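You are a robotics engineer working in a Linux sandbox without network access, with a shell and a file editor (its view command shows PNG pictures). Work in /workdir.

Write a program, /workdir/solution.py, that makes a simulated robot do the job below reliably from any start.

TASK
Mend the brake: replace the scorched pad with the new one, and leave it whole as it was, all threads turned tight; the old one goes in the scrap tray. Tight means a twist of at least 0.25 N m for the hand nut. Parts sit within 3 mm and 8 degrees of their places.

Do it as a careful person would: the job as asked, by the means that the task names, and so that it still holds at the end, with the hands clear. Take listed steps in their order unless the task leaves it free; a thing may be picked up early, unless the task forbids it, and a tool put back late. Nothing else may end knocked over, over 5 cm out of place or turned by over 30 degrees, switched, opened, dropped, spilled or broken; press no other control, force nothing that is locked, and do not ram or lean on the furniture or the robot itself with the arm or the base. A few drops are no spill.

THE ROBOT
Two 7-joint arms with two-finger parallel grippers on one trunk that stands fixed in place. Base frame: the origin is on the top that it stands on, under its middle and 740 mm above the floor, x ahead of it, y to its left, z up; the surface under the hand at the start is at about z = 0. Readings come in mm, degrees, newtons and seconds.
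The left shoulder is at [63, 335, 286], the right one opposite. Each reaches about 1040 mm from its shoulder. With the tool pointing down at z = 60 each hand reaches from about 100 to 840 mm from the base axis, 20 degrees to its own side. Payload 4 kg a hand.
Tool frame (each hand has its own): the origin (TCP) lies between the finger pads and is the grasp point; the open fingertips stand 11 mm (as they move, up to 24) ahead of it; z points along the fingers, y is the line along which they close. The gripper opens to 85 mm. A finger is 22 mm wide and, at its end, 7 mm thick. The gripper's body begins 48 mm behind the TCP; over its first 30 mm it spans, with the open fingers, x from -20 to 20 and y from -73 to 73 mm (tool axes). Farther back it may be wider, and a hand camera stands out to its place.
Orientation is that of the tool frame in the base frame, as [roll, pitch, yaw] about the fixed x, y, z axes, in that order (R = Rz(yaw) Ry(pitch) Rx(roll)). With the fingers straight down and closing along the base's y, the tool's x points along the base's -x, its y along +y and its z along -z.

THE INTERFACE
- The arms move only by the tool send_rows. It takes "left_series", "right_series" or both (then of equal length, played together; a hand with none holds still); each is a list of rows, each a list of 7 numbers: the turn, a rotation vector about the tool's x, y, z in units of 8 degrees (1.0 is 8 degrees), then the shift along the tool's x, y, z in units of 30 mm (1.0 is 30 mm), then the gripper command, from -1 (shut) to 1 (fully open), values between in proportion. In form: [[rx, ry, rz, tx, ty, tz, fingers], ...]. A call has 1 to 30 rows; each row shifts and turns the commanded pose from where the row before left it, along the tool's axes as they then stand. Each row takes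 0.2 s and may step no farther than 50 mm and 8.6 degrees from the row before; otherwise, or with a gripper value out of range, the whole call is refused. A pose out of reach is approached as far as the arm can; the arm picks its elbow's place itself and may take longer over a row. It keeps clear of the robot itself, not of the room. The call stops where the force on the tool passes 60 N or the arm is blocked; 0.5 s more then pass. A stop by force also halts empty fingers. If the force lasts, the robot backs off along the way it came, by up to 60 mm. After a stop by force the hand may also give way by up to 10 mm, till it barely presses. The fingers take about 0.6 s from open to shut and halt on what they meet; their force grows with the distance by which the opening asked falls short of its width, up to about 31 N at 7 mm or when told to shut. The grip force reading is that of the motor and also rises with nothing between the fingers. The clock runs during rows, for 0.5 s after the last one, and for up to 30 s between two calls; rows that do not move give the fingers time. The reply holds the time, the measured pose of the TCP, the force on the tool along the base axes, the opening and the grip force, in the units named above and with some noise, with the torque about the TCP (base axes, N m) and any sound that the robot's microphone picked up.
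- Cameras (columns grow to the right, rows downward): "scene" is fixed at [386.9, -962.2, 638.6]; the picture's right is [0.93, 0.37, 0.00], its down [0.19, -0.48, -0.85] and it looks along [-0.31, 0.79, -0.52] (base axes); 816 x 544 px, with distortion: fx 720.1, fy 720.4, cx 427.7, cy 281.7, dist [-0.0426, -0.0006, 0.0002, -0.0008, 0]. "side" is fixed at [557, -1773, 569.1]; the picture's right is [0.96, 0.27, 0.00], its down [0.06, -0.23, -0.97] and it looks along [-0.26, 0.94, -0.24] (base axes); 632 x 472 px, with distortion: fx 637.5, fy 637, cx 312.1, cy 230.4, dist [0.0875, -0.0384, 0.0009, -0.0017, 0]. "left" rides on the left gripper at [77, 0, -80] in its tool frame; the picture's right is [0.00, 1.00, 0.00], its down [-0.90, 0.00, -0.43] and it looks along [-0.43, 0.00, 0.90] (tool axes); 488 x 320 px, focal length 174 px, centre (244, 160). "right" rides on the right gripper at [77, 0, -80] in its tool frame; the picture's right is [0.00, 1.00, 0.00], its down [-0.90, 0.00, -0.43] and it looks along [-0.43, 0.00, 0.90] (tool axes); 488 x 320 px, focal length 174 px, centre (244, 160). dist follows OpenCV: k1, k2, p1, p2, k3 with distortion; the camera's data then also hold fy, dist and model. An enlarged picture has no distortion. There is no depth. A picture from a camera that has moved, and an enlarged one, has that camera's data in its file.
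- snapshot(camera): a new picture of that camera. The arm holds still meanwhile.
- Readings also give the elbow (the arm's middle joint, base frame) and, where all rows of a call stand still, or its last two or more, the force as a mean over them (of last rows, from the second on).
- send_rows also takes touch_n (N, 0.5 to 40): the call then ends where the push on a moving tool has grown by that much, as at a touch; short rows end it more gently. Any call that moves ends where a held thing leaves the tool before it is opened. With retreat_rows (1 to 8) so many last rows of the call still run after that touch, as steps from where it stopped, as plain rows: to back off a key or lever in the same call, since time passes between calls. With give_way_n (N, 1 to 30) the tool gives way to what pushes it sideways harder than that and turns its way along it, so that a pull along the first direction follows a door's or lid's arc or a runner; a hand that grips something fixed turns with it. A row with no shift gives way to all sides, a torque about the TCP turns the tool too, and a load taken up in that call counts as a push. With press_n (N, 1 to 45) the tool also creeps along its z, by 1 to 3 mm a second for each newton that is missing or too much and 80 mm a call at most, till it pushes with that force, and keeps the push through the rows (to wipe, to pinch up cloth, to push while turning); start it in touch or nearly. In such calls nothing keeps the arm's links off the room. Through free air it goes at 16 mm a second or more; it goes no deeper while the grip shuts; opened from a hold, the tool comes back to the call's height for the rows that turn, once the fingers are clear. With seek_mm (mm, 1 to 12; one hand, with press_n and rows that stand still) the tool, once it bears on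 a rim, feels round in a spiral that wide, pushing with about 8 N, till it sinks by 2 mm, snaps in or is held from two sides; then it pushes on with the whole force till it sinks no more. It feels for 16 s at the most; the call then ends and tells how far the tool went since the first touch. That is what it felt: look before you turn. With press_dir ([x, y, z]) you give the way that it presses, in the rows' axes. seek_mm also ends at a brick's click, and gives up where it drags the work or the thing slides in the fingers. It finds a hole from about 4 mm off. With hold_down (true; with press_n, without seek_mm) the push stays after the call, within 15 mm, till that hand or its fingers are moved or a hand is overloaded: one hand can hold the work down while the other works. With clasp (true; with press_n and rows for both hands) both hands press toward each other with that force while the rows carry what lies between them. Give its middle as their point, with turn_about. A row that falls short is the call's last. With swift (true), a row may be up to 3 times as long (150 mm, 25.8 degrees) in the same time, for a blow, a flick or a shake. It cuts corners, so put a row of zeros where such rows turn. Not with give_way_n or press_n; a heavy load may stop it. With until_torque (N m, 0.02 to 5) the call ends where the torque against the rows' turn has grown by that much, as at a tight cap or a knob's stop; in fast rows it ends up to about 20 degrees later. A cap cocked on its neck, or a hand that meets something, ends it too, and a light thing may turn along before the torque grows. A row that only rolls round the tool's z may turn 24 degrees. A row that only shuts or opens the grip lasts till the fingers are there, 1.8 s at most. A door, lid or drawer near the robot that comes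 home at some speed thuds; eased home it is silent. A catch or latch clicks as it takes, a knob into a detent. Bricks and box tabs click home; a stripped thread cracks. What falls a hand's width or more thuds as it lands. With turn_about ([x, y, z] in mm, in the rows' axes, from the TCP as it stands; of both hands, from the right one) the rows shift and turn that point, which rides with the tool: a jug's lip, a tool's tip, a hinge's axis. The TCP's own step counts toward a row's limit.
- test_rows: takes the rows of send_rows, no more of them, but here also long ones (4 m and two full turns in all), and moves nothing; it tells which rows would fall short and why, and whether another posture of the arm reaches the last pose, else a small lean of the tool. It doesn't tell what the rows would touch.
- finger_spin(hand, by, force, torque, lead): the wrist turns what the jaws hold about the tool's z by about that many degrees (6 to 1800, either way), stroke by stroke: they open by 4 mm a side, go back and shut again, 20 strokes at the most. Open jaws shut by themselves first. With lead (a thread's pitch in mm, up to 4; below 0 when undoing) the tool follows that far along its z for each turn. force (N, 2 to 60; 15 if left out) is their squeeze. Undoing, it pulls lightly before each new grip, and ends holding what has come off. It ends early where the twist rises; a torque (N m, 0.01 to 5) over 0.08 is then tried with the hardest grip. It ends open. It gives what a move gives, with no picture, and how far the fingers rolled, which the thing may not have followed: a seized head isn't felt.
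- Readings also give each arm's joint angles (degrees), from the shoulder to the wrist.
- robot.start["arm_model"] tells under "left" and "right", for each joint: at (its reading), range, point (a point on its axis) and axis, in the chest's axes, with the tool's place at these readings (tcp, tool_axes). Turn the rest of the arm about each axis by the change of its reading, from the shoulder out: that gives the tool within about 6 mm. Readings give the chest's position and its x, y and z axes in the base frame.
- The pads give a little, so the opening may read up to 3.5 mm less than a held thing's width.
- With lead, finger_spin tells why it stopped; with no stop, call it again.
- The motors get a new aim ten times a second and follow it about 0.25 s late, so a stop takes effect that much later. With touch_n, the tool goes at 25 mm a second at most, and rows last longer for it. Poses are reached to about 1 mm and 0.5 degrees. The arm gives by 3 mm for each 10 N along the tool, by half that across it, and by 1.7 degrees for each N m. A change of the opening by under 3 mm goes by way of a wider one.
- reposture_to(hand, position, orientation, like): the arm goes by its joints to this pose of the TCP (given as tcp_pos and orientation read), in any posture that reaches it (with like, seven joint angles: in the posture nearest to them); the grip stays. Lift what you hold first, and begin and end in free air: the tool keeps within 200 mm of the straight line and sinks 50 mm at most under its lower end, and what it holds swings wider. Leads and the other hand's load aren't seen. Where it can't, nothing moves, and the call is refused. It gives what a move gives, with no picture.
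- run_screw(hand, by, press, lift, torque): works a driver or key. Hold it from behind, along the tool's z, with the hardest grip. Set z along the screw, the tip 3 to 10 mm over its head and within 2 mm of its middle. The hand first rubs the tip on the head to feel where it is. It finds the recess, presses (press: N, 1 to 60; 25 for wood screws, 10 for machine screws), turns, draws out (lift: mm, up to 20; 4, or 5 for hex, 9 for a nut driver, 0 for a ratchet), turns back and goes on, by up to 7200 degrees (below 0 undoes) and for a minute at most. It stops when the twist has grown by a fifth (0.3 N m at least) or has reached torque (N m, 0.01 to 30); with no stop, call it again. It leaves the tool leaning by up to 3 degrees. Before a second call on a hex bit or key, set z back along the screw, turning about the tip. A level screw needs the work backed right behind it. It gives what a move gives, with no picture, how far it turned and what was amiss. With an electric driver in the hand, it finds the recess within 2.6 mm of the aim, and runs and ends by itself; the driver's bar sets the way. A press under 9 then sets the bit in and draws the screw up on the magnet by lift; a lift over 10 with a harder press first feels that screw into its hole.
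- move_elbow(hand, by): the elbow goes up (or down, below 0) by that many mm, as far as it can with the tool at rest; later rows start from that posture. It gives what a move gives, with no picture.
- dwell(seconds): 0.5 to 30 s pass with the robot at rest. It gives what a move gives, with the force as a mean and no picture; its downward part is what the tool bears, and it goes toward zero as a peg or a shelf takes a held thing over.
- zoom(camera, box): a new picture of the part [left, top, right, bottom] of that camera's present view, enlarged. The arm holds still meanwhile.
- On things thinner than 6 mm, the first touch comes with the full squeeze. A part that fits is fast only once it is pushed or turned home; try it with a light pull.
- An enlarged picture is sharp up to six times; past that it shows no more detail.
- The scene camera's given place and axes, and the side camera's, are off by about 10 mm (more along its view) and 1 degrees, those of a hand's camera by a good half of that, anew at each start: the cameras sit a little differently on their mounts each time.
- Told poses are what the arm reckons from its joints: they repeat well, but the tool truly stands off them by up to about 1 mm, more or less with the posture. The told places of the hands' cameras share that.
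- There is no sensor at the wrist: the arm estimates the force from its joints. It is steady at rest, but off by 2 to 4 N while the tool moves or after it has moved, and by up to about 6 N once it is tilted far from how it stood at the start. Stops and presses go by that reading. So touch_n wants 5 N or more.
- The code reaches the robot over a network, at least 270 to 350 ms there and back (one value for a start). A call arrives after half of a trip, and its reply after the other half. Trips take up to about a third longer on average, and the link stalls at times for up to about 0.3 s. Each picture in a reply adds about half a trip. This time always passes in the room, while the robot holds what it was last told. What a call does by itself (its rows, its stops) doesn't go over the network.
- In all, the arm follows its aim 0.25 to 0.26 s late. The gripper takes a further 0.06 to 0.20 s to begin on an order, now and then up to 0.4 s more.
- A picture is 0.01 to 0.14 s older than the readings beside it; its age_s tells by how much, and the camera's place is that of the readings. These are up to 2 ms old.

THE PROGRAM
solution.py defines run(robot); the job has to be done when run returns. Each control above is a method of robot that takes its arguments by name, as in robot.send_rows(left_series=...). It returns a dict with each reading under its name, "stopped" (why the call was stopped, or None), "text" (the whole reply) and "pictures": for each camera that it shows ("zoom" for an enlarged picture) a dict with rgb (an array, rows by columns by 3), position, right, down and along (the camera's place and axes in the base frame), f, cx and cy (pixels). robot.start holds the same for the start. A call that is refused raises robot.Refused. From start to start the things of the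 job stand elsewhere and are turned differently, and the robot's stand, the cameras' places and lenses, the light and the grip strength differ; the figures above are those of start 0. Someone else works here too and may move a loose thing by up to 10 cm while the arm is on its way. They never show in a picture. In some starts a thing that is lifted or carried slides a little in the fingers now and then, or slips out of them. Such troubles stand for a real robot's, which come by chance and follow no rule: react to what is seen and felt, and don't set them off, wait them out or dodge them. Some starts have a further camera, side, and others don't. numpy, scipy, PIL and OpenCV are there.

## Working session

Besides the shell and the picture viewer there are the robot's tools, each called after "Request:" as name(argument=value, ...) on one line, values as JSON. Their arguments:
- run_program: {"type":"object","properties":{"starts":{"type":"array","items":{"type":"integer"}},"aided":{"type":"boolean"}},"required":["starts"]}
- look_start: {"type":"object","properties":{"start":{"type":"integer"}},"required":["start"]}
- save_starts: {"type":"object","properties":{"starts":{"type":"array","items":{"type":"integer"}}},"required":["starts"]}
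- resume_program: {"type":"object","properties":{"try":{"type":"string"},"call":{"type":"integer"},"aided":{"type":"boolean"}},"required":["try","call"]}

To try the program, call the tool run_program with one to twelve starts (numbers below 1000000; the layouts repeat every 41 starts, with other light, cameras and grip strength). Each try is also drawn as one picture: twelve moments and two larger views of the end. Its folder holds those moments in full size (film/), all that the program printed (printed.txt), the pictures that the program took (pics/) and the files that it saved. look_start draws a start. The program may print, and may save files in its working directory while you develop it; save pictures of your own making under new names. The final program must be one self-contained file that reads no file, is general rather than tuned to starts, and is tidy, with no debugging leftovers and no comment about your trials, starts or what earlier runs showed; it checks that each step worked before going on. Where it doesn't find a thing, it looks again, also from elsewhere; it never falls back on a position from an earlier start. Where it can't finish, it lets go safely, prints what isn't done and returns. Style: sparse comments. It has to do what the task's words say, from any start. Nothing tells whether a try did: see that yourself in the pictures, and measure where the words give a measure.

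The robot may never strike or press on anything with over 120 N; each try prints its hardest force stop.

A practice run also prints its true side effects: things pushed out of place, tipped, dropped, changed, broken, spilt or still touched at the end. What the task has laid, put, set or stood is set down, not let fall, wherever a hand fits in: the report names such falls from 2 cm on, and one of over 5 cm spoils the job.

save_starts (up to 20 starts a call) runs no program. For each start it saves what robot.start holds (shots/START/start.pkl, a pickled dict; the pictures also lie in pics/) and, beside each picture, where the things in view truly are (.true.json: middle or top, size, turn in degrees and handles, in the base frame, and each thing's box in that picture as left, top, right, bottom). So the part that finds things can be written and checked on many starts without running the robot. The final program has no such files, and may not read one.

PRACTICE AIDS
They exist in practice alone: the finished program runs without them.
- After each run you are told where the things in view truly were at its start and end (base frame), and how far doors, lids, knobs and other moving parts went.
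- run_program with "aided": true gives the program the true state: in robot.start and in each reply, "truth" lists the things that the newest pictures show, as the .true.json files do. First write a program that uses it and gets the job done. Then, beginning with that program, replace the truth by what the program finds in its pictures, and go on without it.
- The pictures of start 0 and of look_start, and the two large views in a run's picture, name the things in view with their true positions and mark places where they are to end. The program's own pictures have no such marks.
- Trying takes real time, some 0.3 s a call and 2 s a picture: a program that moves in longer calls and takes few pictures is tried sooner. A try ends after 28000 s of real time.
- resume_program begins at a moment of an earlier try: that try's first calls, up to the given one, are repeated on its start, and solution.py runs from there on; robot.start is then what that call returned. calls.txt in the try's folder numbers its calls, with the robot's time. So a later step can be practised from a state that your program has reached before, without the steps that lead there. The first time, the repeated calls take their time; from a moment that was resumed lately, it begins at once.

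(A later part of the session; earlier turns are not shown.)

```bash
cd /workdir && cat src/c_room.py src/d_arm.py
```

```text
# ---------------------------------------------------------------- the room

def joined(a, b):
    """Distance to what two solids share, from the distances to each."""
    return np.hypot(np.maximum(a, 0), np.maximum(b, 0)) + np.minimum(np.maximum(a, b), 0)


def to_post(points, xy, radius, top):
    return joined(norm(points[..., :2] - xy[:2]) - radius, points[..., 2] - top)


def to_rectangle(points, place, half):
    beyond = abs(in_thing(points, place)[..., :2]) - half
    return joined(beyond[..., 0], beyond[..., 1])


def to_block(points, place, half, top):
    return joined(to_rectangle(points, place, half), points[..., 2] - top)


def to_rod(points, a, b, radius):
    t = np.clip(((points - a) * (b - a)).sum(-1) / ((b - a) ** 2).sum(-1), 0, 1)
    return norm(points - a - t[..., None] * (b - a)) - radius


def to_barrel(points, lie, radius, bottom, top):
    own = (points - lie.middle) @ lie.axes
    return joined(norm(own[..., :2]) - radius, np.maximum(bottom - own[..., 2], own[..., 2] - top))


def to_leaflet(points, place):
    x, y, z = np.moveaxis(in_thing(points, place), -1, 0)
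    slopes = [((s * y - LEAFLET_FOOT) * LEAFLET_TOP + z * run) / np.hypot(LEAFLET_TOP, run)
              for s, run in ((-1, LEAFLET_FOOT + LEAFLET_RIDGE), (1, LEAFLET_FOOT - LEAFLET_RIDGE))]
    return joined(abs(x) - LEAFLET_HALF, np.max(slopes + [z - LEAFLET_TOP], 0))


def to_mast(points):
    return np.min([to_post(points, np.zeros(2), 45, 90), to_block(points, np.array([-22.0, 0, 0]), (93, 28), 110),
                   to_rod(points, *MAST_ROD, 18)], 0)


def to_shoulder(points, shoulder):
    return np.minimum(to_rod(points, at(shoulder, 40), shoulder, 47), norm(points - shoulder) - 60)


def highest_elbow(shoulder, wrist):
    reach = norm(wrist - shoulder)[..., None]
    ahead = (wrist - shoulder) / reach
    along = (UPPER_ARM ** 2 - FOREARM ** 2 + reach ** 2) / (2 * reach)
    above = UP - ahead[..., 2:] * ahead
    above /= norm(above)[..., None]
    return shoulder + along * ahead + np.sqrt(np.maximum(UPPER_ARM ** 2 - along ** 2, 0)) * above


SIDES = np.array([0.0, 90.0, 180.0, 270.0])


class Room:
    """What is known to be on the bench. The brake, the leaflet and the tray stand at [x, y, yaw]."""

    def __init__(self):
        self.shoulders = []
        self.brake = self.leaflet = self.tray = None
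        self.reach = None       # of the bench from the brake, to its four sides
        self.pocket = None      # the middle of the pad that is to be replaced
        self.sound_pads = None
        self.parts = {}
        self.lost = {}          # where each missing part was last known to be
        self.kept_free = []     # (for which part, spot, radius)

    @property
    def stud(self):
        return at(self.brake)

    def seat(self, part):
        return at(self.brake, part.seat) if part in STACK else self.pocket

    def seated(self, part):
        lie, seat = self.parts[part], self.seat(part)
        slack = [7, 7, 3.5] if part in STACK else 3.5
        return seat is not None and not lie.tilt and norm((lie.middle - seat) / slack) < 1

    def on_brake(self, part):
        return norm(at(self.parts[part].middle) - self.stud) < DISC[0] + part.radius

    def in_tray(self, part):
        middle = self.parts[part].middle
        return to_rectangle(middle, self.tray, TRAY_HALF) < -8 and middle[2] < TRAY_RIM

    def lose(self, part, middle):
        self.parts.pop(part, None)
        self.lost[part] = middle

    def put(self, part, lie):
        self.lost.pop(part, None)
        self.parts[part] = lie
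        resting = part.standoff(lie.tilt) + TRAY_FLOOR * self.in_tray(part)
        if self.seated(part):
            self.parts[part] = Lie(self.seat(part))
        elif lie.middle[2] < resting + 7 and to_rectangle(lie.middle, self.brake, BASE_HALF) > part.radius:
            self.parts[part] = Lie(at(lie.middle, resting), lie.tilt, lie.towards)

    def could_rest(self, part, middles):
        """Whether the part would be on something, and not inside it."""
        gap = self.gap(middles, ["shaft"] * bool(part.bore))
        borne = np.minimum(self.gap(middles), middles[..., 2] - 2) < min(np.hypot(part.radius, part.half), 25) + 2
        return borne & (gap > part.half - 6.5) & (self.to_robot(middles) > 5)

    def admits(self, part, lie):
        """Whether the part can lie like this, give or take the error of a picture."""
        sunk = -self.gap(0.8 * body_of(part).points @ lie.axes.T + lie.middle, ["shaft", "leaflet"]).min()
        return sunk < 6.5 and self.could_rest(part, lie.middle + square(2, 2, span(2, 2))).any()

    def to_robot(self, points):
        return np.min([to_mast(points)] + [to_shoulder(points, shoulder) for shoulder in self.shoulders], 0)

    def solids(self, points):
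        """For each thing: what it is, its top, and how far the points are from it, less a margin."""
        yield "leaflet", LEAFLET_TOP, to_leaflet(points, self.leaflet) - 16
        yield "brake", BASE_TOP, to_block(points, self.brake, BASE_HALF, BASE_TOP + 2) - 2
        yield "brake", DISC[2], to_post(points, self.brake, DISC[0], DISC[2]) - 2
        for radius, _, top in SHAFT:
            yield "shaft", top, to_post(points, self.brake, radius, top) - 3
        if self.sound_pads is None:
            yield "pads", PAD_TOP, to_post(points, self.brake, PLATE.radius, PAD_TOP) - 2
        else:
            for pad in self.sound_pads:
                yield "pads", PAD_TOP, to_post(points, pad, NEW_PAD.radius, PAD_TOP) - 2
        if self.tray is not None:
            wall = abs(to_rectangle(points, self.tray, TRAY_HALF) + 3) - 3
            yield "tray", TRAY_RIM, joined(wall, points[..., 2] - TRAY_RIM) - 3
        for part, lie in self.parts.items():
            for radius, bottom, top in part.barrels:
                summit = lie.middle[2] + (part.standoff(lie.tilt) if lie.tilt else top)
                yield part, summit, to_barrel(points, lie, radius, bottom, top) - 2.5

    def gap(self, points, skip=(), floor=0.0):
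        """How far the points are from the things that rise above `floor`."""
        if self.brake is None:
            return points[..., 2] - LEAFLET_TOP - 10
        return np.min([np.where(top > floor, gap, np.inf) for thing, top, gap in self.solids(points)
                       if thing not in skip], 0)

    def before_wall(self, points):
        """The wall runs along the back of the bench, behind the leaflet and both shoulders."""
        if self.brake is None:
            return points[..., 0] + 300
        limit = max(self.reach[1], in_thing(np.array(self.shoulders), self.brake)[:, 1].max() + 75)
        return limit - in_thing(points, self.brake)[..., 1]

    def footprints(self):
        """Points that must be on the bench, since something stands there."""
        feet = [circle(45, 0, 8) + at(xy) for xy in [(0, 0), *self.shoulders]]
        feet += [in_base(LEAFLET_SOLID, self.leaflet), in_base(rectangle(BASE_HALF, 0), self.brake)]
        return np.vstack(feet)

    def free_spots(self, part):
        """Middles for a part on the open bench, with the cost of each."""
        spots = square(450, 10, [3.0]) + self.stud
        inside = (self.reach - (spots - self.stud) @ level(self.brake[2] + SIDES).T).min(1) - part.radius
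        gaps = [self.gap(spots), self.to_robot(spots + 50 * UP) - 8, to_rectangle(spots, self.tray, TRAY_HALF) - 4]
        gaps += [to_post(spots, spot, radius, np.inf) for owner, spot, radius in self.kept_free if owner is not part]
        gap = np.min(gaps, 0) - part.radius
        cost = 0.3 * norm(spots - self.stud) + 2.5 * np.maximum(32 - gap, 0) + 0.8 * np.maximum(80 - inside, 0)
        cost += sum(50 * (to_rod(at(shoulder), self.stud, spots, 110) < 0) for shoulder in self.shoulders)
        spots[:, 2] = part.half
        good = (inside > 0) & (gap > 5)
        return spots[good], cost[good]


# ---------------------------------------------------------------- the arms

HEADINGS = np.arange(-180.0, 180.0, 15.0)


@dataclass
class Hold:
    """A part in the fingers: its middle in the tool frame, and the lean that makes it upright."""
    part: Part
    offset: np.ndarray
    lean: float
    bumped: bool = False

    def poses(self, middles, headings, leans):
        """Tool poses that rest the part where it would stand at these middles: for each, each heading and lean."""
        index, heading, lean = grid(np.arange(len(middles)), headings, leans).T
        tcp = np.asarray(middles)[index.astype(int)] - tool_axes(heading, lean) @ self.offset
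        tcp[:, 2] += self.part.standoff(lean - self.lean) - self.part.half
        return np.c_[tcp, heading, lean]

    def balls(self):
        rings = np.vstack([circle(r - 7, bottom + 7, int(r / 2.5)) for r, bottom, _ in self.part.barrels])
        return np.c_[rings @ tool_axes(0.0, self.lean) + self.offset, np.full(len(rings), 8.0)]


def grasps(part, middles, headings, leans, tilted=False):
    """Tool poses for gripping a part across its width: for each middle, each heading and lean."""
    index, heading, lean = grid(np.arange(len(middles)), headings, leans).T
    depth = max(part.depth, 6.0) if tilted else part.depth - np.minimum(0.12 * abs(lean), part.depth)
    back = (tip_ahead(part.width) - depth) * np.ones(len(lean))
    return np.c_[np.asarray(middles)[index.astype(int)] - back[:, None] * tool_axes(heading, lean)[..., 2], heading, lean]


def righting(part, lie, heading):
    """The change of lean that sets a part upright, and how far it lies askew to the fingers."""
    axis = lie.axes[:, 2]
    angle = np.degrees(np.arctan2(level(heading) @ axis, axis[2]))
    askew = np.degrees(np.arcsin(np.minimum(abs(level(heading + 90) @ axis), 1)))
    return (wrap(2 * angle - 60) / 2 + 30 if part.reversible else wrap(angle - 60) + 60), askew


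class Arm:
    def __init__(self, robot, readings, room, name):
        self.robot, self.readings, self.room, self.name = robot, readings, room, name
        model = robot.start["arm_model"][name]
        self.shoulder = at(model["point"][0]) + readings["chest position"]
        self.roll_sense = np.sign(model["axis"][6][2])
        self.other = self.hold = None
        self.blocked_at = []
        self.opening = OPEN
        self.aim = self.tool()
        self.camera = HandCamera(robot.start["pictures"][name], self.aim[1])
        room.shoulders.append(self.shoulder)

    def read(self, what):
        return np.array(self.readings[f"{self.name}_{what}"], float)

    @property
    def width(self):
        return float(self.read("gripper_width"))

    def tool(self):
        return Rotation.from_euler("xyz", self.read("orientation"), degrees=True).as_matrix(), self.read("tcp_pos")

    def pose(self, tool=None):
        axes, tcp = tool or self.tool()
        return np.r_[tcp, bearing(axes[:, 1]) + 90, np.degrees(np.arcsin(axes[2, 0]))]

    def held_middle(self):
        axes, tcp = self.tool()
        return tcp + axes @ self.hold.offset

    def picture(self, target=None, radius=0.0):
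        """The whole view, or an enlarged one of what lies within `radius` of the target."""
        if target is None:
            return self.robot.snapshot(camera=self.name)["pictures"][self.name]
        axes, tcp = self.tool()
        return self.robot.zoom(camera=self.name, box=self.camera.box((target - tcp) @ axes, radius))["pictures"]["zoom"]

    def look(self, target=None, radius=75.0):
        view = self.camera.view(self.picture(target, radius), self.width)
        for shoulder in self.room.shoulders:
            if target is not None and norm(at(target - shoulder)) < 85:
                view.hide(ARM_BASE + at(shoulder))
        if self.hold:
            view.hide(body_of(self.hold.part).points @ tool_axes(0.0, self.hold.lean) @ self.tool()[0].T + self.held_middle())
        return view

    def calibrate(self):
        axes, tcp = self.tool()
        self.camera.calibrate(self.picture(tcp - 8 * axes[:, 2], 46), self.width)

    # ---- moving

    def row(self, turn=(0, 0, 0), shift=(0, 0, 0)):
        return [float(v) for v in (*np.divide(turn, 8), *np.divide(shift, 30), 2 * self.opening / OPEN - 1)]

    def rows_through(self, poses):
        rows, (axes, tcp) = [], self.aim
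        for pose in poses:
            ahead = tool_axes(pose[3], pose[4])
            rows.append(self.row(Rotation.from_matrix(axes.T @ ahead).as_rotvec(degrees=True), (pose[:3] - tcp) @ axes))
            axes, tcp = ahead, pose[:3]
        return rows

    def rows_to(self, goal, step=40.0):
        start = self.pose(self.aim)
        change = np.r_[goal[:3] - start[:3], wrap(goal[3:] - start[3:])]
        count = int(max(norm(change[:3]) / step, norm(change[3:]) / 7.5)) + 1
        return self.rows_through(start + change * np.arange(1, count + 1)[:, None] / count)

    def rows_round(self, angle, rise):
        """Rows that turn the upright tool counter-clockwise, as seen from above, and raise it."""
        count = int(abs(angle) / 20.5) + 1
        return [self.row((0, 0, -angle / count), (0, 0, -rise / count))] * count

    def play(self, rows, **options):
        self.readings.update(self.robot.send_rows(**{f"{self.name}_series": rows}, **options))

    def send(self, rows, **options):
        """Plays the rows; gives "touch" or "short" if they did not all run, else None."""
        for first in range(0, len(rows), 30):
            axes, tcp = start = self.aim
            self.play(rows[first:first + 30], **options)
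            for row in np.array(rows[first:first + 30]):
                axes, tcp = axes @ rotation(8 * row[:3]), tcp + axes @ (30 * row[3:6])
            self.aim = axes, tcp
            stopped, short = self.readings["stopped"], "out of reach" in self.readings["text"]
            if stopped and "row's line" in stopped:
                way = (tcp - start[1]) / max(norm(tcp - start[1]), 1e-6)
                self.aim = axes, start[1] + way * ((self.tool()[1] - start[1]) @ way)
            elif stopped or short:
                self.aim = self.tool()
            if self.hold and self.width < 6:
                self.lose_hold()
            if stopped and not options:
                raise Blocked(f"the {self.name} arm was stopped: {stopped}")
            if stopped or short:
                return "touch" if stopped else "short"
        return None

    def mend_drift(self):
        self.aim = self.aim[0], self.aim[1] + 0.3 * (self.tool()[1] - self.aim[1])

    def lose_hold(self):
        part = self.hold.part
        self.release(part.opening)
        self.aim = self.tool()
        raise Trouble(f"the {part.name} slipped out of the fingers")

    def line(self, goal, step=15.0):
        if self.send(self.rows_to(goal, step)):
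            raise Trouble(f"the {self.name} hand fell short")

    def rise(self, by):
        self.line(raised(self.pose(self.aim), by))

    def feel_down(self, height, force=8.0, way=UP):
        """Lowers the tool to this height or till it touches; gives how far above it the tool ended."""
        pose = self.pose(self.aim)
        if self.send(self.rows_to(raised(pose, (height - pose[2]) * way / way[2]), 4.0), touch_n=force) == "short":
            raise Trouble(f"the {self.name} hand fell short")
        return self.pose()[2] - height

    def seek(self, width):
        self.send([self.row()] * 3, press_n=8, seek_mm=width, press_dir=[float(v) for v in -self.tool()[0][2]])
        self.aim = self.tool()

    def set_fingers(self, opening):
        self.opening = opening
        self.send([self.row()])

    def take_hold(self, part, lie):
        axes, tcp = self.tool()
        heading, lean = self.pose(self.aim)[3:]
        self.hold = Hold(part, (lie.middle - tcp) @ axes * [1, 0, 1], lean + righting(part, lie, heading)[0])
        del self.room.parts[part]

    def release(self, opening):
        """Opens the fingers. The part counts as lost till it is seen again."""
        self.room.lose(self.hold.part, self.held_middle())
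        self.hold, self.opening = None, opening
        self.play([self.row()])

    def raise_elbow(self):
        axes, tcp = self.tool()
        if norm(self.read("elbow") - highest_elbow(self.shoulder, tcp - WRIST * axes[:, 2])) > 70:
            self.readings.update(self.robot.move_elbow(hand=self.name, by=300))

    # ---- planning

    def to_arm(self, points):
        axes, tcp = self.tool()
        elbow, wrist = self.read("elbow"), tcp - WRIST * axes[:, 2]
        return np.min([to_rod(points, self.shoulder, elbow, 50), to_rod(points, elbow, wrist, 50),
                       to_rod(points, wrist, tcp, 60),
                       to_rod(points, tcp - 70 * axes[:, 2], tcp - 150 * axes[:, 2], 100)], 0)

    def balls(self, opening):
        return np.vstack([hand_balls(opening), self.hold.balls()]) if self.hold else hand_balls(opening)

    def clearance(self, poses, balls, skip=(), floor=0.0):
        """The least room to spare, in reach and round the arm, at each pose."""
        axes, tcp = tool_axes(poses[:, 3], poses[:, 4]), poses[:, :3]
        hand, radii = tcp[:, None] + balls[:, :3] @ axes.transpose(0, 2, 1), balls[:, 3]
        wrist = tcp - WRIST * axes[..., 2]
        elbow = highest_elbow(self.shoulder, wrist)
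        links = ([self.shoulder + t * (elbow - self.shoulder) for t in (0.4, 0.6, 0.8, 1.0)]
                 + [elbow + t * (wrist - elbow) for t in (0.25, 0.5, 0.75)])
        points = np.concatenate([hand, np.stack(links, 1)], 1)
        gaps = [self.room.gap(points, skip, floor), self.room.before_wall(points), to_mast(points) - 4,
                to_shoulder(points, self.other.shoulder) + 1]
        if "arm" not in skip:
            gaps.append(self.other.to_arm(points) - 2)
        around = np.min(gaps, 0) - np.r_[radii, np.full(len(links), 50.0)]
        own = np.minimum(to_shoulder(hand, self.shoulder), to_rod(hand, self.shoulder, elbow[:, None], 50)) - radii
        over_bench = (hand[..., 2] - radii)[:, radii > 10].min(1) - 8
        by_base = [to_shoulder(tcp - back * axes[..., 2], self.other.shoulder) - r for back, r in ((115, 62), (230, 57))]
        sway = self.room.before_wall(elbow) - min(120, self.room.before_wall(self.shoulder) - 35)
        ahead, forearm = wrist - self.shoulder, wrist - elbow
        bend = 114 - angle_between(forearm, axes[..., 2])
        # where the tool can come in line with the forearm, the wrist may flip over
        flip = 2 + angle_between(ahead, axes[..., 2]) - angle_between(ahead, forearm)
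        twist = 168 - abs(wrap(poses[:, 3] - bearing(ahead)))
        return np.min([around.min(1), own.min(1) - 2, np.where(over_bench < 0, over_bench, np.inf), *by_base, sway,
                       norm(ahead) - 248, 728 - norm(ahead), 2 * bend, 2 * flip, twist], 0)

    def spare(self, goals, rise, opening, skip=()):
        """The empty hand's clearance on the way down to each goal; what lies under the fingertips is no matter."""
        balls, heights = hand_balls(opening), np.linspace(0, rise, 1 + int(np.max(rise) / 30 + 0.9))
        floor = (goals[:, 2:3] + tool_axes(goals[:, 3], goals[:, 4])[:, 2] @ balls[:, :3].T - balls[:, 3]).min(1)
        return np.min([self.clearance(raised(goals, by), balls, skip, floor[:, None] + 1) for by in heights], 0)

    def polar(self, pose):
        """[radius, azimuth, z, twist, lean] about the arm's base."""
        out = pose[:2] - self.shoulder[:2]
        return np.array([norm(out), bearing(out), pose[2], wrap(pose[3] - bearing(out)), pose[4]])

    def trail(self, knots, step):
        """Poses through polar knots, at most `step` mm and a fifth as many degrees apart."""
        points = []
        for a, b in zip(knots, knots[1:]):
            d = b - a
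            length = norm([d[0], np.radians(d[1]) * max(a[0], b[0]), d[2]])
            count = int(np.ceil(max(length, 5 * np.hypot(d[1] + d[3], d[4])) / step - 1e-3))
            points += [a + d * (i + 1) / count for i in range(count)]
        radius, azimuth, z, twist, lean = np.array(points or knots[-1:]).T
        return np.c_[self.shoulder[:2] + radius[:, None] * level(azimuth)[:, :2], z, azimuth + twist, lean]

    def routes(self, goal, barred):
        """Clear routes that shun the barred poses: up, round and down, drawn in if need be, or by a third place."""
        a, b = self.polar(self.pose(self.aim)), self.polar(goal)
        roll = self.roll_sense * self.read("joint angles")[6]
        a[3] = roll + wrap(a[3] - roll)
        lowest = max(a[2], b[2])

        def mixed(place, z, turn):
            return np.r_[place[:2], z, turn[3:]]

        def plain_shapes():
            heights = [lowest] + [z for z in (80, 110, 150, 190, 240, 300, 370) if z > lowest + 10]
            for z, inward in sorted(grid(heights, [0, 50, 110, 190]), key=sum):
                up, over = mixed(a, z, a), mixed(b, z, b)
                start, end = (np.r_[min(a[0], b[0]) - inward if inward else p[0], p[1:]] for p in (up, over))
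                for between in ([], [mixed(start, z, b)], [mixed(end, z, a)]):
                    yield [up, start, *between, end, over]

        def odd_shapes():
            chance = np.random.default_rng(0)
            for spread in np.linspace(0.3, 1.3, 150):
                via = (a + b) / 2 + spread * chance.normal(size=5) * [90, 12, 0, 60, 5]
                za, via[2], zb = chance.uniform([a[2], lowest, b[2]], lowest + 160 * spread)
                yield [mixed(a, za, a), mixed(via, via[2], a if chance.random() < 0.5 else via), via, mixed(b, zb, b)]

        def clear(knots, least):
            return all(self.clearance(self.trail(knots, step), balls).min() > least - 2 for step in (60, 14))

        balls = self.balls(max(self.width, self.opening))
        ends = self.clearance(np.array([self.pose(self.aim), goal]), balls)
        for shapes, wanted in ((plain_shapes, 18.0), (plain_shapes, 6.0), (odd_shapes, 6.0)):
            least = np.clip(ends.min(), 1.0, wanted)
            for shape in shapes():
                route = self.trail([a, *shape, b], 39)
                if not near_any(route[1:-1], barred) and clear([*shape, b], least) and clear([a, shape[0]], min(ends[0], least)):
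                    yield route

    def shortfalls(self, poses):
        """Those of the poses that the arm says it would not reach in passing through them."""
        poses = poses[::-len(poses) // 30][::-1]
        text = self.robot.test_rows(**{f"{self.name}_series": self.rows_through(poses)})["text"]
        rows = text.partition("would fall short")[2].partition("(")[0]
        return [poses[int(row) - 1] for row in re.findall(r"\d+", rows)]

    def detour(self, spots):
        """The cost of places that the mast cuts off from this arm."""
        return 400.0 * (np.sign(self.shoulder[1]) * bearing(spots[:, :2] - self.shoulder[:2]) < -106)

    def ranked(self, goals, cost, rise, opening, skip):
        """The goals that are clear, the best first."""
        twist = wrap(goals[:, 3] - bearing(goals[:, :2] - self.shoulder[:2]))
        cost = cost + 0.08 * abs(twist - self.polar(self.pose())[3]) + 0.04 * abs(twist) + self.detour(goals)
        order, found = np.argsort(cost), []
        for some in np.array_split(order, len(order) // 600 + 1):
            spare = self.spare(goals[some], rise, opening, skip)
            found += [(cost[i] + 2.5 * max(22 - s, 0), i) for i, s in zip(some, spare) if s > 0]
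            if len(found) > 150:
                break
        return goals[[i for _, i in sorted(found)]]

    def follow(self, route):
        """Tells whether the arm got through. Where it is blocked, it goes back a little and shuns that place."""
        passed = np.vstack([self.pose(self.aim), route])
        try:
            return not self.send(self.rows_through(route))
        except Blocked:
            off = passed - self.pose()
            here = (norm(off[:, :3]) + 5 * norm(wrap(off[:, 3:]))).argmin()
            self.blocked_at.append(passed[here])
            for pose in passed[:here][::-1][:3]:
                self.line(pose)
            raise

    def travel(self, goals, rise, in_stages=True):
        """Goes to `rise` above the first goal that a route leads to and gives that goal; None if there is none."""
        self.raise_elbow()
        failed, barred, stages = list(self.blocked_at), list(self.blocked_at), []
        for goal in goals:
            if len(failed) > 14 or near_any(goal[None], failed):
                continue
            for route in islice(self.routes(raised(goal, rise), barred), 7):
                short = self.shortfalls(np.vstack([route, goal]))
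                if not short and self.follow(route):
                    self.mend_drift()
                    return goal
                if not short:
                    stages = []
                    break
                stages.append(route[:max(norm(route - short[0]).argmin() - 1, 0)])
                if norm(short[-1] - goal) < 1e-6:
                    break
                barred += short
            failed.append(goal)
        # the elbow swings out on a long way: go part of it and raise the elbow again
        stage = next((stage for stage in stages if len(stage) > 3), None)
        if in_stages and stage is not None and self.follow(stage):
            return self.travel(goals, rise, False)
        return None

    def approach(self, goals, cost=0.0, rise=0.0, opening=None, skip=()):
        """Goes to `rise` above the best goal that can be reached and gives that goal; None if there is none."""
        opening = self.hold.part.opening if self.hold else opening or self.opening
        goals = self.ranked(goals, cost, rise, opening, skip)
        if not len(goals):
            return None
        self.opening = SHUT if self.hold else opening
        goal = self.travel(goals, rise)
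        if not self.hold and abs(self.width - opening) > 4:
            self.set_fingers(opening)
        return goal

    def go(self, *args, **options):
        goal = self.approach(*args, **options)
        if goal is None:
            raise NoWay(f"the {self.name} arm finds no way there")
        return goal

    def stand_aside(self, places):
        """Moves hand and elbow away from where the other arm is to work."""
        here = self.polar(self.pose())
        radius, azimuth, twist = grid([320, 400, 480], span(160, 10), [np.clip(here[3], -140, 140)]).T
        tcp = at(self.shoulder, 305) + radius[:, None] * level(azimuth)
        elbow = highest_elbow(self.shoulder, tcp + WRIST * UP)
        off = [norm(p[:, None, :2] - np.array(places)[:, :2]).min(1) for p in (elbow, tcp)]
        cost = 0.25 * abs(azimuth - here[1]) - np.minimum(off[0], 350) - 0.5 * np.minimum(off[1], 450)
        self.go(np.c_[tcp, azimuth + twist, 0 * twist], cost)
        self.raise_elbow()


def near_any(poses, others):
    return any(((norm(poses[:, :3] - other[:3]) < 30) & (norm(wrap(poses[:, 3:] - other[3:]) * [1, 4]) < 20)).any()
               for other in others)
```

```bash
cd /workdir && cat src/e_look.py
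```

```text
# ---------------------------------------------------------------- looking

HIGH, LOW, NEAR = 300.0, 190.0, 165.0


class Lookout:
    """Finds the things and keeps the room up to date."""

    def __init__(self, robot):
        self.robot, self.room = robot, Room()
        readings = dict(robot.start)
        left, right = self.arms = [Arm(robot, readings, self.room, name) for name in ("left", "right")]
        left.other, right.other = right, left
        self.main = self.arm = left
        self.views = []         # wide ones, of the search in hand
        self.viewpoints = []
        self.just_found = set()

    def use(self, arm, *places):
        if arm is not self.arm:
            self.arm.stand_aside([self.room.stud, *places])
            self.arm = arm

    def fixed_views(self):
        names = [name for name in ("scene", "side") if name in self.robot.start["pictures"]]
        return [View(self.robot.snapshot(camera=name)["pictures"][name]) for name in names]

    def of_bench(self, view):
        for solid in (in_base(LEAFLET_SOLID, self.room.leaflet), *MAST_SOLIDS):
            view.hide(solid)
        return view

    def overlook(self, target, height):
        """Brings a hand's camera over a place, to see it from a new side; tells whether it could."""
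        for arm in (self.arm, self.arm.other)[:1 if self.arm.hold else 2]:
            goals, cost = self.lookouts(arm, target, height)
            if not (arm.spare(goals, 0, arm.opening, ["arm"]) > 0).any():
                continue
            self.use(arm, target)
            if arm.approach(goals, cost) is not None:
                axes, tcp = arm.tool()
                self.viewpoints.append((target, tcp + axes @ HAND_CAMERA))
                return True
        return False

    def lookouts(self, arm, target, height):
        """Tool poses from which the hand's camera sees a place, and their costs."""
        goals = grid(span(280, 40) + target[0], span(280, 40) + target[1], [height, height + 60], HEADINGS[::2], [0.0])
        axes = tool_axes(goals[:, 3], goals[:, 4])
        ray = goals[:, :3] + axes @ HAND_CAMERA - target
        right, down, along = np.einsum("ni,nij->jn", -ray, axes @ HAND_CAMERA_AXES)
        framed = (abs(right) < 0.7 * along) & (-0.6 * along < down) & (down < -0.05 * along)
        goals, ray = goals[framed], ray[framed]
        line = target + np.linspace(0.1, 0.9, 12)[:, None] * ray[:, None]
        blocked = np.min([self.room.to_robot(line), self.room.gap(line, ["shaft", *STACK[1:]]) + 12], (0, 2)) < 12
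        cost = 1.5 * abs(angle_between(ray, UP) - 18) + 200 * blocked
        cost += 0.3 * goals[:, 2] + 0.05 * norm(goals[:, :3] - arm.pose()[:3])
        for seen, eye in self.viewpoints:
            if norm(seen - target) < 40:
                cost += 4 * np.maximum(38 - angle_between(ray, eye - target), 0)
        return goals, cost

    def widen_search(self, place):
        """Adds a view of the bench round a place, from a new side."""
        self.overlook(at(place, 20), HIGH)
        self.views = self.views[-8:] + [self.of_bench(self.arm.look())]

    # ---- the brake, the leaflet, the bench and the tray

    def survey(self):
        pictures = self.robot.start["pictures"]
        self.views = [View(pictures[name]) for name in ("scene", "side") if name in pictures]
        for arm in self.arms:
            arm.camera.calibrate(pictures[arm.name], arm.width)
            self.views.append(arm.camera.view(pictures[arm.name], arm.width))
        homes, tried = [arm.pose() for arm in self.arms], []

        def untried(spots):
            return np.prod([norm(spots - spot) > 70 for spot in tried], 0)

        for x, turn in ((250, 0), (330, 70), (200, -70), (330, 140), (200, -140)):
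            for arm, (_, y, _, heading, _) in zip(self.arms, homes):
                goals = grid(x + span(40, 40), np.clip(y, -500, 500) + span(40, 40), [380], heading + turn + span(20, 20), [0])
                arm.approach(goals, norm(goals - goals.mean(0)))
                arm.calibrate()
            self.views += [arm.look() for arm in self.arms] + self.fixed_views()
            for near in vote(self.views, brake_look, untried):
                if self.place_brake(near):
                    return
                tried.append(near)
        raise Trouble("the brake is not in sight")

    def look_round(self, spot):
        arm, views = self.main, []
        out = bearing(spot - arm.shoulder)
        for twist in np.sign(arm.polar(arm.pose())[3]) * np.array([115, 0, -115]):
            back, across, turn = grid(np.arange(0.0, 220, 40), span(80, 40), span(30, 10)).T
            tcp = at(spot, HIGH + 5) - back[:, None] * level(out) + across[:, None] * level(out + 90)
            if arm.approach(np.c_[tcp, out + twist + turn, 0 * turn], 0.3 * np.hypot(back, across) + abs(turn)) is not None:
                views.append(arm.look())
        return views

    def place_brake(self, near):
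        room = self.room
        self.main = self.arm = max(self.arms, key=lambda arm: norm(at(arm.shoulder) - near))
        self.main.other.stand_aside([near])
        close = self.look_round(near)
        self.views += close + self.fixed_views()
        results = [align(view, WHOLE_BRAKE, near, 45, 5, np.arange(0.0, 90, 7.5)) for view in close]
        brake, met = max(results, key=lambda result: result[1], default=(None, 0))
        if met < 0.5:
            return False
        room.leaflet, met = find_leaflet(self.views, brake)
        if met < 0.5:
            self.views += self.look_round(at(brake + room.leaflet) / 2)
            room.leaflet, _ = find_leaflet(self.views, brake)
        brake[2] += 90 * np.round(wrap(room.leaflet[2] - brake[2]) / 90)
        room.brake = brake
        self.views = [self.of_bench(view) for view in self.views]
        by_hand = [view for view in self.views if not view.fixed]
        room.reach = np.array([bench_reach(by_hand, brake, side, room.footprints()) for side in SIDES])
        room.parts = {part: Lie(room.seat(part)) for part in STACK}
        return True

    def tray_in(self, views):
        """Looks for the tray in these views; tells whether it is there."""
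        nears = vote(views, tray_look, count=2) + ([] if self.room.tray is None else [at(self.room.tray)])
        results = [measure_tray(view, near) for near in nears for view in views
                   if not view.fixed and view.share("red", near + patch(30, 20)) > 0.4]
        tray, merit = max(results, key=lambda result: result[1], default=(None, 0))
        if merit > 0.3:
            self.room.tray = tray
        return merit > 0.3

    def find_tray(self):
        for _ in range(4):
            if self.views and self.tray_in(self.views):
                return
            self.views += [self.of_bench(view) for view in self.fixed_views()]
            self.widen_search((vote(self.views, tray_look) or [self.room.stud])[0])
        raise Trouble("the scrap tray is not in sight")

    def centre_on_nut(self):
        """Sights the nut from two sides, which tells the stud's place from the error in the camera's."""
        arm, room, rows, places = self.main, self.room, [], []
        goals = raised(grasps(NUT, [room.seat(NUT)], HEADINGS, [0.0]), 45)
        for side in (90, -90):
            arm.go(goals, abs(wrap(HEADINGS - bearing(room.stud - arm.shoulder) - side)), opening=NUT.opening)
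            seen = measure_shifted(arm.look(room.seat(NUT)), NUT, room.parts[NUT], 10)
            if seen is None:
                raise Trouble("the hand nut is not in sight")
            rows.append(np.c_[np.eye(2), arm.tool()[0][:2, :2]])
            places.append(seen.middle[:2])
        solved = np.linalg.lstsq(np.vstack(rows + [0.2 * np.eye(4)[2:]]), np.r_[(*places, [0, 0])], rcond=None)[0]
        room.brake[:2] = solved[:2]
        arm.camera.eye = arm.camera.eye - at(solved[2:])
        room.parts.update({part: Lie(room.seat(part)) for part in STACK})

    def find_scorched_pad(self):
        arm, room = self.main, self.room
        self.use(arm)
        self.overlook(at(room.brake, PAD_TOP), NEAR)
        view = arm.look(at(room.brake, 35), 90)
        place, met = align(view, OPEN_BRAKE, room.stud, 2, 2, np.arange(0.0, 60, 3))
        pads = in_base(POCKETS, at(room.brake, place[2]))
        sound = view.share("orange", pads[:, None] + patch(9, NEW_PAD.half))
        if met < 0.4 or np.sort(sound)[1] - sound.min() < 0.3:
            raise Trouble("no scorched pad stands out")
        room.pocket, room.sound_pads = pads[sound.argmin()], np.delete(pads, sound.argmin(), 0)
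        room.parts[OLD_PAD] = Lie(room.pocket)

    # ---- the loose parts

    def find(self, part):
        """Searches for a lost part: where its colour shows, where it last was, and on the brake."""
        room, last, tried = self.room, at(self.room.lost[part]), []

        def likely(spots):
            high = spots + 15 * UP
            vacant = (room.gap(high, ["tray"]) > 0) & (room.to_robot(high) > 0)
            visits = sum(norm(spots - seen * [1, 1, 0]) < 35 for seen, _ in self.viewpoints)
            return vacant * np.exp(-norm(spots - last) / 300) * 0.7 ** visits

        if self.viewpoints:
            self.views += [self.of_bench(view) for view in self.fixed_views()]
        self.widen_search(last)
        for near in vote(self.views, part_look(part), likely, 2) + [last, room.stud]:
            if any(norm(near - spot) < 25 for spot in tried):
                continue
            tried.append(near)
            lie = self.examine(part, near)
            if lie:
                room.put(part, lie)
                self.just_found.add(part)
                self.views, self.viewpoints = [], []
                return
        raise Trouble(f"the {part.name} is not to be found")

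    def examine(self, part, near):
        """The lie of a part that rests on anything near this place, from two sides; None if it is not there."""
        target, views = at(near, 30), []
        for _ in range(2):
            if not self.overlook(target, LOW):
                return None
            views.append(self.arm.look(target, 90 + part.radius))
        middles = square(60, 4, np.arange(part.half, 125, 4)) + near
        lies = measure_tumbled(views, part, middles[self.room.could_rest(part, middles)])
        return next((lie for lie in lies if self.room.admits(part, lie)), None)

    def sight(self, part, lie, half=12.0):
        """Measures a part from close above. It is lost if it is not within `half` of this lie."""
        seen = measure_shifted(self.arm.look(lie.middle), part, lie, half)
        trusted = part in self.just_found
        self.just_found.discard(part)
        if not seen and not trusted:
            self.room.lose(part, lie.middle)
            raise Trouble(f"the {part.name} is not where it should be")
        self.room.put(part, seen or lie)
```

```bash
cd /workdir && cat src/f_job.py
```

```text
# ---------------------------------------------------------------- handling

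HOVER = 38.0
OVER_SHAFT = 119.0
LEANS = np.array([0.0, -6, 6, -12, 12, -18, 18, -24, 24, -30, -36])
TILTS = span(40, 8)


class Handler(Lookout):
    """Picks parts up and sets them down."""

    def __init__(self, robot):
        super().__init__(robot)
        self.seat_grasps = {part: (0.0, [0.0]) for part in (*STACK, OLD_PAD)}       # heading, leans
        self.snags = {}

    def seat_headings(self, part):
        if part in STACK:
            return HEADINGS
        return (bearing(self.room.pocket - self.room.stud) + grid([0, 180], span(4, 4)).sum(1))

    def way_in(self, part, middle):
        """How far above its place a part has to be brought, and what the fingers rightly come close to."""
        if norm(at(middle) - self.room.stud) < min(part.radius, 20) + 8:
            return max(OVER_SHAFT + part.half - middle[2], 12.0), [part, "shaft"]
        for shoulder in self.room.shoulders:
            if norm(at(middle - shoulder)) < 80:
                return HOVER * (UP + 0.7 * level(bearing(middle - shoulder))), [part]
        in_pocket = self.room.pocket is not None and norm(middle - self.room.pocket) < 3.5
        return HOVER, [part] + ["pads"] * bool(in_pocket)

    def pick(self, arm, part, leans):
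        """Takes a part from where it lies; False if this arm cannot get at it."""
        room = self.room
        lie, seated = room.parts[part], room.seated(part)
        headings = self.seat_headings(part) if seated else lie.towards + HEADINGS
        leans = [lean for lean in leans if not seated or abs(lean) <= (0 if part in STACK else 12)]
        goals = grasps(part, [lie.middle], headings, leans, lie.tilt > 30)
        shallow = np.repeat([0.0, 5.0] if lie.tilt > 30 else [0.0], len(goals))
        goals = np.resize(goals, (len(shallow), 5)) + np.outer(shallow, np.eye(5)[2])
        turn, askew = righting(part, lie, goals[:, 3])
        cost = 3 * abs(goals[:, 4] + turn) + 5 * askew + 20 * shallow
        for heading in self.snags.get(part, ()):
            cost += 80 * (abs(wrap(2 * (goals[:, 3] - heading))) < 50)
        rise, skip = self.way_in(part, lie.middle)
        if not len(goals) or arm.spare(goals, rise, part.opening, [*skip, "arm"]).max() <= 0:
            return False
        self.use(arm, lie.middle)
        goal = arm.approach(goals, cost, rise, part.opening, skip)
        if goal is None:
            arm.other.stand_aside([room.stud, lie.middle])
            goal = arm.approach(goals, cost, rise, part.opening, skip)
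        if goal is None:
            return False
        if not seated:
            self.sight(part, lie)
            goal[:3] += room.parts[part].middle - lie.middle
            arm.line(raised(goal, rise))
        self.grip(part, goal, rise)
        if seated:
            self.seat_grasps[part] = goal[3], sorted(leans, key=lambda lean: abs(lean - goal[4]))
        if arm.send(arm.rows_to(raised(goal, rise), 5.0), touch_n=22):
            arm.release(part.opening)
            arm.line(raised(goal, rise))
            raise Trouble(f"the {part.name} does not come free")
        return True

    def grip(self, part, goal, rise):
        arm, lie = self.arm, self.room.parts[part]
        if arm.feel_down(goal[2], way=rise if np.ndim(rise) else UP) < 4:
            arm.set_fingers(SHUT)
            if arm.width > 8 if lie.tilt else abs(arm.width - part.width) < 4:
                arm.take_hold(part, lie)
                return
            arm.set_fingers(part.opening)
        self.snags.setdefault(part, []).append(goal[3])
        self.room.lose(part, lie.middle)
        arm.line(raised(goal, rise))
        raise Trouble(f"the fingers did not get hold of the {part.name}")

    def take(self, part):
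        """Takes a part with whichever hand gets at it."""
        for arm in (self.main, self.main.other):
            if self.pick(arm, part, LEANS):
                return
        self.room.lose(part, self.room.parts[part].middle)
        raise Trouble(f"the {part.name} is out of reach")

    def fetch(self, arm, part, leans):
        """Gets a part into this hand, by way of a better place if need be."""
        for _ in range(4):
            lie = self.room.parts[part]
            if (part is OLD_PAD or not lie.tilt) and self.pick(arm, part, leans):
                return
            self.room.kept_free.append((None, lie.middle, 0.0))
            self.take(part)
            self.set_aside(arm, leans[0])
        raise Trouble(f"the {part.name} cannot be brought within reach")

    def parking(self, part, taker, lean):
        """Free spots that the arm in use reaches and where the taker can grip the part again, with their costs."""
        spots, cost = self.room.free_spots(part)
        cost = cost + taker.detour(spots)
        order, good = np.argsort(cost), []

        def spare(arm, some, leans):
            goals = grasps(part, spots[some], HEADINGS[::2], leans)
            skip = [part] if arm is self.arm else [part, "arm"]
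            return arm.spare(goals, HOVER, part.opening, skip).reshape(len(some), -1).max(1)

        for some in np.array_split(order, len(order) // 60 + 1) if len(order) else ():
            least = spare(taker, some, [lean])
            if self.arm is not taker:
                cost[some] += self.arm.detour(spots[some])
                least = np.minimum(least, spare(self.arm, some, [0.0]))
            good += [(cost[i] + 2 * max(20 - s, 0), i) for i, s in zip(some, least) if s > 5]
            if len(good) > 80:
                break
        if not good:
            raise Trouble(f"there is no room for the {part.name}")
        cost, index = zip(*sorted(good)[:80])
        return spots[list(index)], np.array(cost)

    def carry(self, middles, cost, rise):
        """Brings the held part over the best of these places, as upright as can be; None if there is no way."""
        hold = self.arm.hold
        goals = hold.poses(middles, HEADINGS, np.clip(hold.lean, -36, 60) + TILTS)
        cost = np.repeat(cost, len(goals) // len(middles)) + 0.2 * hold.part.radius * abs(goals[:, 4] - hold.lean)
        return self.arm.approach(goals, cost, rise)

    def lay_down(self, goal, rise, floor=0.0):
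        """Lowers the held part till it rests, lets go and looks at it."""
        arm, hold = self.arm, self.arm.hold
        early = arm.feel_down(goal[2] - 10, 7) - 10
        spot = at(arm.held_middle(), floor + hold.part.half)
        if not -7 < early < (18 if hold.bumped else 7):
            hold.bumped = True
            self.room.kept_free.append((None, spot, 20.0))
            arm.line(raised(goal, rise))
            raise Trouble(f"the {hold.part.name} does not come to rest there")
        arm.release(hold.part.opening)
        arm.line(raised(goal, rise))
        self.sight(hold.part, Lie(spot), 20)

    def set_aside(self, taker, lean=0.0):
        part = self.arm.hold.part
        goal = self.carry(*self.parking(part, taker, lean), HOVER)
        if goal is None:
            raise Trouble(f"there is no way to set the {part.name} down")
        self.lay_down(goal, HOVER)

    def start_afresh(self):
        """Empties the hand and finds what is lost."""
        if self.arm.hold:
            self.set_aside(self.arm)
        elif self.arm.opening == SHUT:
            self.arm.set_fingers(NUT.opening)
        for part in list(self.room.lost):
            self.find(part)

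    def let_go(self):
        arm = self.arm
        if arm.hold:
            arm.feel_down(0.0)
            arm.release(arm.hold.part.opening)
        arm.set_fingers(max(arm.opening, NUT.opening))
        arm.rise(max(LOW - arm.pose()[2], 0.0))


# ---------------------------------------------------------------- the job

TIGHT = 0.6
LOOSE = THREAD_START - 1.2      # a nut above this may be off its thread
PULL = 6.0
TRIES = 8


class Job(Handler):
    # ---- the nut

    @property
    def nut_height(self):
        return self.room.parts[NUT].middle[2]

    def nut_on_stud(self):
        lie = self.room.parts[NUT]
        return not lie.tilt and norm(at(lie.middle) - self.room.stud) < 5

    def nut_poses(self, headings):
        return grasps(NUT, [at(self.room.brake, self.nut_height)], headings, [0.0])

    def swing(self):
        """The headings between which the hand can turn the nut."""
        headings = bearing(self.room.stud - self.main.shoulder) + span(150, 5)
        spare = self.main.spare(grasps(NUT, [self.room.seat(NUT)], headings, [0.0]), 45, NUT.opening, [NUT, "shaft"])
        for count in range(31, 8, -2):
            worst = np.lib.stride_tricks.sliding_window_view(spare, count).min(1)
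            merit = np.minimum(worst, 25) - 0.1 * abs(np.arange(len(worst)) - len(worst) / 2)
            if worst.max() > (8 if count > 19 else 2):
                first = np.where(worst > 2, merit, -99).argmax()
                return headings[first], headings[first + count - 1]
        raise Trouble("there is no room to turn the nut")

    def angle_to(self, heading):
        """How far the hand has to turn to get to this heading, the way that its wrist can."""
        out = bearing(self.room.stud - self.main.shoulder)
        return wrap(heading - out) - wrap(self.main.pose(self.main.aim)[3] - out)

    def reach_nut(self, first, last):
        arm = self.main
        self.use(arm)
        goals = self.nut_poses(np.linspace(first, last, 10))
        goal = arm.go(goals, abs(goals[:, 3] - first), 45, NUT.opening, [NUT, "shaft"])
        if arm.feel_down(goal[2]) > 4:
            arm.line(raised(goal, 45))
            self.room.lose(NUT, self.room.parts[NUT].middle)
            raise Trouble("the fingers do not get round the hand nut")

    def return_stroke(self, heading):
        arm = self.main
        arm.opening = NUT.opening
        rows = [arm.row()] + arm.rows_to(self.nut_poses([arm.pose(arm.aim)[3]])[0])
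        arm.send(rows + arm.rows_round(self.angle_to(heading), 0.0))
        arm.mend_drift()

    def stroke(self, heading, push=0.0, **options):
        """Grips the nut and turns it to the heading; gives how far it turned and how the call ended."""
        arm, angle = self.main, self.angle_to(heading)
        arm.opening = SHUT
        rows = [arm.row()] + [arm.row(shift=(0, 0, push))] * bool(push) + arm.rows_round(angle, PITCH * angle / 360)
        ended = arm.send(rows, **options)
        if abs(arm.width - NUT.width) > 4:
            raise Trouble("the fingers are not round the hand nut")
        return angle - self.angle_to(heading), ended

    def nut_turned(self, angle):
        self.room.parts[NUT] = Lie(at(self.room.brake, min(self.nut_height + PITCH * angle / 360, THREAD_START)))

    def nut_lifts_off(self):
        """Pulls lightly. A nut that follows is taken up off the stud."""
        arm, height = self.main, self.main.pose()[2]
        arm.send([arm.row(shift=(0, 0, arm.aim[1][2] - height - PULL))] + [arm.row()] * 3)
        if arm.pose()[2] - height < 0.55 * PULL:
            return False
        arm.take_hold(NUT, Lie(arm.pose()[:3] + (THREAD_START - height) * UP))
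        arm.rise(OVER_SHAFT + NUT.half - THREAD_START - PULL)
        return True

    def unscrew(self):
        low, high = self.swing()
        self.reach_nut(low, high)
        left_to_turn = 360 * (max(THREAD_START - self.nut_height, 0) / PITCH + 3)
        while left_to_turn > 0:
            self.return_stroke(low)
            angle, ended = self.stroke(high)
            if angle < 20:
                raise Trouble("the hand cannot turn the nut")
            left_to_turn -= angle
            self.nut_turned(angle)
            if ended:
                high = low + angle - 8
            if self.nut_height > LOOSE and self.nut_lifts_off():
                return
        raise Trouble("the nut does not come off")

    def start_thread(self, low, high):
        arm = self.main
        if self.nut_on_stud():
            self.reach_nut(high, low + 30)
        else:
            self.fetch(arm, NUT, [0.0])
            headings = np.linspace(low + 30, high, 8)
            self.lower_onto(NUT, at(self.room.brake, THREAD_START), headings, high - headings, 5)
            arm.hold, self.room.parts[NUT] = None, Lie(at(self.room.brake, THREAD_START))
        angle, _ = self.stroke(low, push=4.0)
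        if self.nut_lifts_off():
            raise Trouble("the nut has not caught the thread")
        self.nut_turned(angle)

    def screw_down(self):
        arm, (low, high) = self.main, self.swing()
        if self.nut_on_stud() and self.nut_height < LOOSE:
            self.reach_nut(high, low)
        else:
            self.start_thread(low, high)
        stalls = 0
        while self.nut_height > NUT.seat - 2:
            self.return_stroke(high)
            angle, ended = self.stroke(low, until_torque=0.4)
            self.nut_turned(angle)
            if ended and self.nut_height < NUT.seat + 2.5:
                break
            stalls += bool(ended)
            if ended == "short":
                low = high + min(angle + 8, -30)
            if stalls > 3:
                arm.set_fingers(NUT.opening)
                self.unscrew()
                raise Trouble("the nut binds before it is home")
        self.return_stroke((low + high) / 2)

    def tighten(self):
        arm = self.main
        self.screw_down()
        for _ in range(5):
            arm.readings.update(self.robot.finger_spin(hand=arm.name, by=540, force=40, torque=TIGHT, lead=PITCH))
            arm.aim, arm.opening = arm.tool(), max(arm.width, NUT.width + 8)
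            if "rose to the torque" in (arm.readings["stopped"] or ""):
                break
        else:
            raise Trouble("the nut does not get tight")
        arm.rise(45)
        self.sight(NUT, Lie(self.room.seat(NUT)))
        if not self.room.seated(NUT):
            raise Trouble("the nut is tight but not home")

    # ---- the other parts

    def make_room(self):
        self.room.kept_free.append((PLATE, self.parking(PLATE, self.main, 0.0)[0][0], PLATE.radius))

    def find_new_pad(self):
        if NEW_PAD not in self.room.parts:
            self.room.lose(NEW_PAD, self.room.stud)
            self.find(NEW_PAD)

    def take_off(self, part):
        if not self.room.on_brake(part):
            return
        if part is NUT and self.nut_on_stud():
            self.unscrew()
        else:
            self.take(part)
        self.set_aside(self.main)
        self.room.kept_free = [entry for entry in self.room.kept_free if entry[0] is not part]

    def over_tray(self):
        """Brings the held part over the tray, wherever that now stands; None if this arm has no way there."""
        room, rise = self.room, HOVER + TRAY_RIM
        for _ in range(3):
            tray = room.tray
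            spots = in_base(grid(span(24, 12), span(12, 12), [TRAY_FLOOR + OLD_PAD.half]), tray)
            crowded = room.gap(spots, ["tray"]) < OLD_PAD.radius + 2
            goal = self.carry(spots, 0.6 * norm(spots - spots.mean(0)) + 500 * crowded, rise)
            if goal is None:
                return None
            self.views = [self.of_bench(self.arm.look())]
            self.find_tray()
            self.views, self.viewpoints = [], []
            still_over = norm(raised(goal, rise)[:3] - self.arm.pose()[:3]) < 12
            if still_over and norm(at(room.tray - tray)) < 12 and abs(wrap(2 * (room.tray[2] - tray[2]))) < 20:
                return goal
        raise Trouble("the scrap tray does not stay put")

    def scrap(self):
        for arm in (self.main, self.main.other):
            if self.room.in_tray(OLD_PAD):
                return
            self.fetch(arm, OLD_PAD, LEANS)
            goal = self.over_tray()
            if goal is None:
                self.set_aside(arm.other)
            else:
                self.lay_down(goal, HOVER + TRAY_RIM, TRAY_FLOOR)
        if not self.room.in_tray(OLD_PAD):
            raise Trouble("the scorched pad is not in the tray")

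    def lower_onto(self, part, middle, headings, cost, slack):
        """Brings the held part down to its place, feeling for the way in; gives the pose above it."""
        arm = self.main
        rise, skip = self.way_in(part, middle)
        goal = arm.go(arm.hold.poses([middle], headings, [arm.hold.lean]), cost, rise, skip=skip)
        early = arm.feel_down(goal[2] - 6, 9) - 6
        if early > slack / 4:
            arm.seek(5 if part is NEW_PAD else 7)
            early = arm.feel_down(goal[2] - 6, 9) - 6
        if early > slack:
            arm.rise(rise - early)
            raise Trouble(f"the {part.name} does not go into its place")
        return raised(goal, rise)

    def put_in(self, part):
        arm, room = self.main, self.room
        if room.seated(part):
            return
        heading, leans = self.seat_grasps[OLD_PAD if part is NEW_PAD else part]
        self.fetch(arm, part, leans[:1])
        headings = self.seat_headings(part)
        try:
            hover = self.lower_onto(part, room.seat(part), headings, 0.3 * abs(wrap(headings - heading)), 7)
        except NoWay:
            leans.append(leans.pop(0))
            raise
        home = arm.held_middle()[2] < part.seat + 3
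        arm.release(part.opening)
        arm.rise(hover[2] - arm.pose()[2])
        if part is NEW_PAD:
            self.overlook(room.pocket, NEAR)
        if home:
            self.sight(part, Lie(room.seat(part)))
        else:
            self.find(part)
        if not room.seated(part):
            raise Trouble(f"the {part.name} does not sit in its place")

    def check_tray(self):
        lie = self.room.parts[OLD_PAD]
        if self.overlook(lie.middle, LOW):
            self.tray_in([self.of_bench(self.arm.look())])
            self.sight(OLD_PAD, lie)
        self.scrap()

    def steps(self):
        return ([("find the brake", self.survey), ("find the scrap tray", self.find_tray),
                 ("find the new pad", self.find_new_pad), ("find room for the parts", self.make_room),
                 ("centre on the nut", self.centre_on_nut)]
                + [(f"take off the {part.name}", self.take_off, part) for part in STACK[::-1]]
                + [("pick out the scorched pad", self.find_scorched_pad), ("put it in the scrap tray", self.scrap)]
                + [(f"put in the {part.name}", self.put_in, part) for part in (NEW_PAD, *STACK[:-1])]
                + [("screw the hand nut tight", self.tighten), ("check the scrap tray", self.check_tray),
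                   ("move the hand clear", self.let_go)])

    def achieve(self, step, *args):
        """Tries a step till it has worked; tells whether it has."""
        for _ in range(TRIES):
            try:
                self.start_afresh()
                step(*args)
                self.just_found, self.viewpoints = set(), []
                return True
            except Exception as trouble:
                print(f"Setback: {trouble}.")
        return False


def run(robot):
    job = Job(robot)
    steps = job.steps()
    while steps and job.achieve(*steps[0][1:]):
        del steps[0]
    if not steps:
        print("The brake is mended.")
        return
    print("Not done:", "; ".join(name for name, *_ in steps))
    try:
        job.let_go()
    except (Trouble, robot.Refused) as trouble:
        print(f"The hand is not clear: {trouble}.")
```

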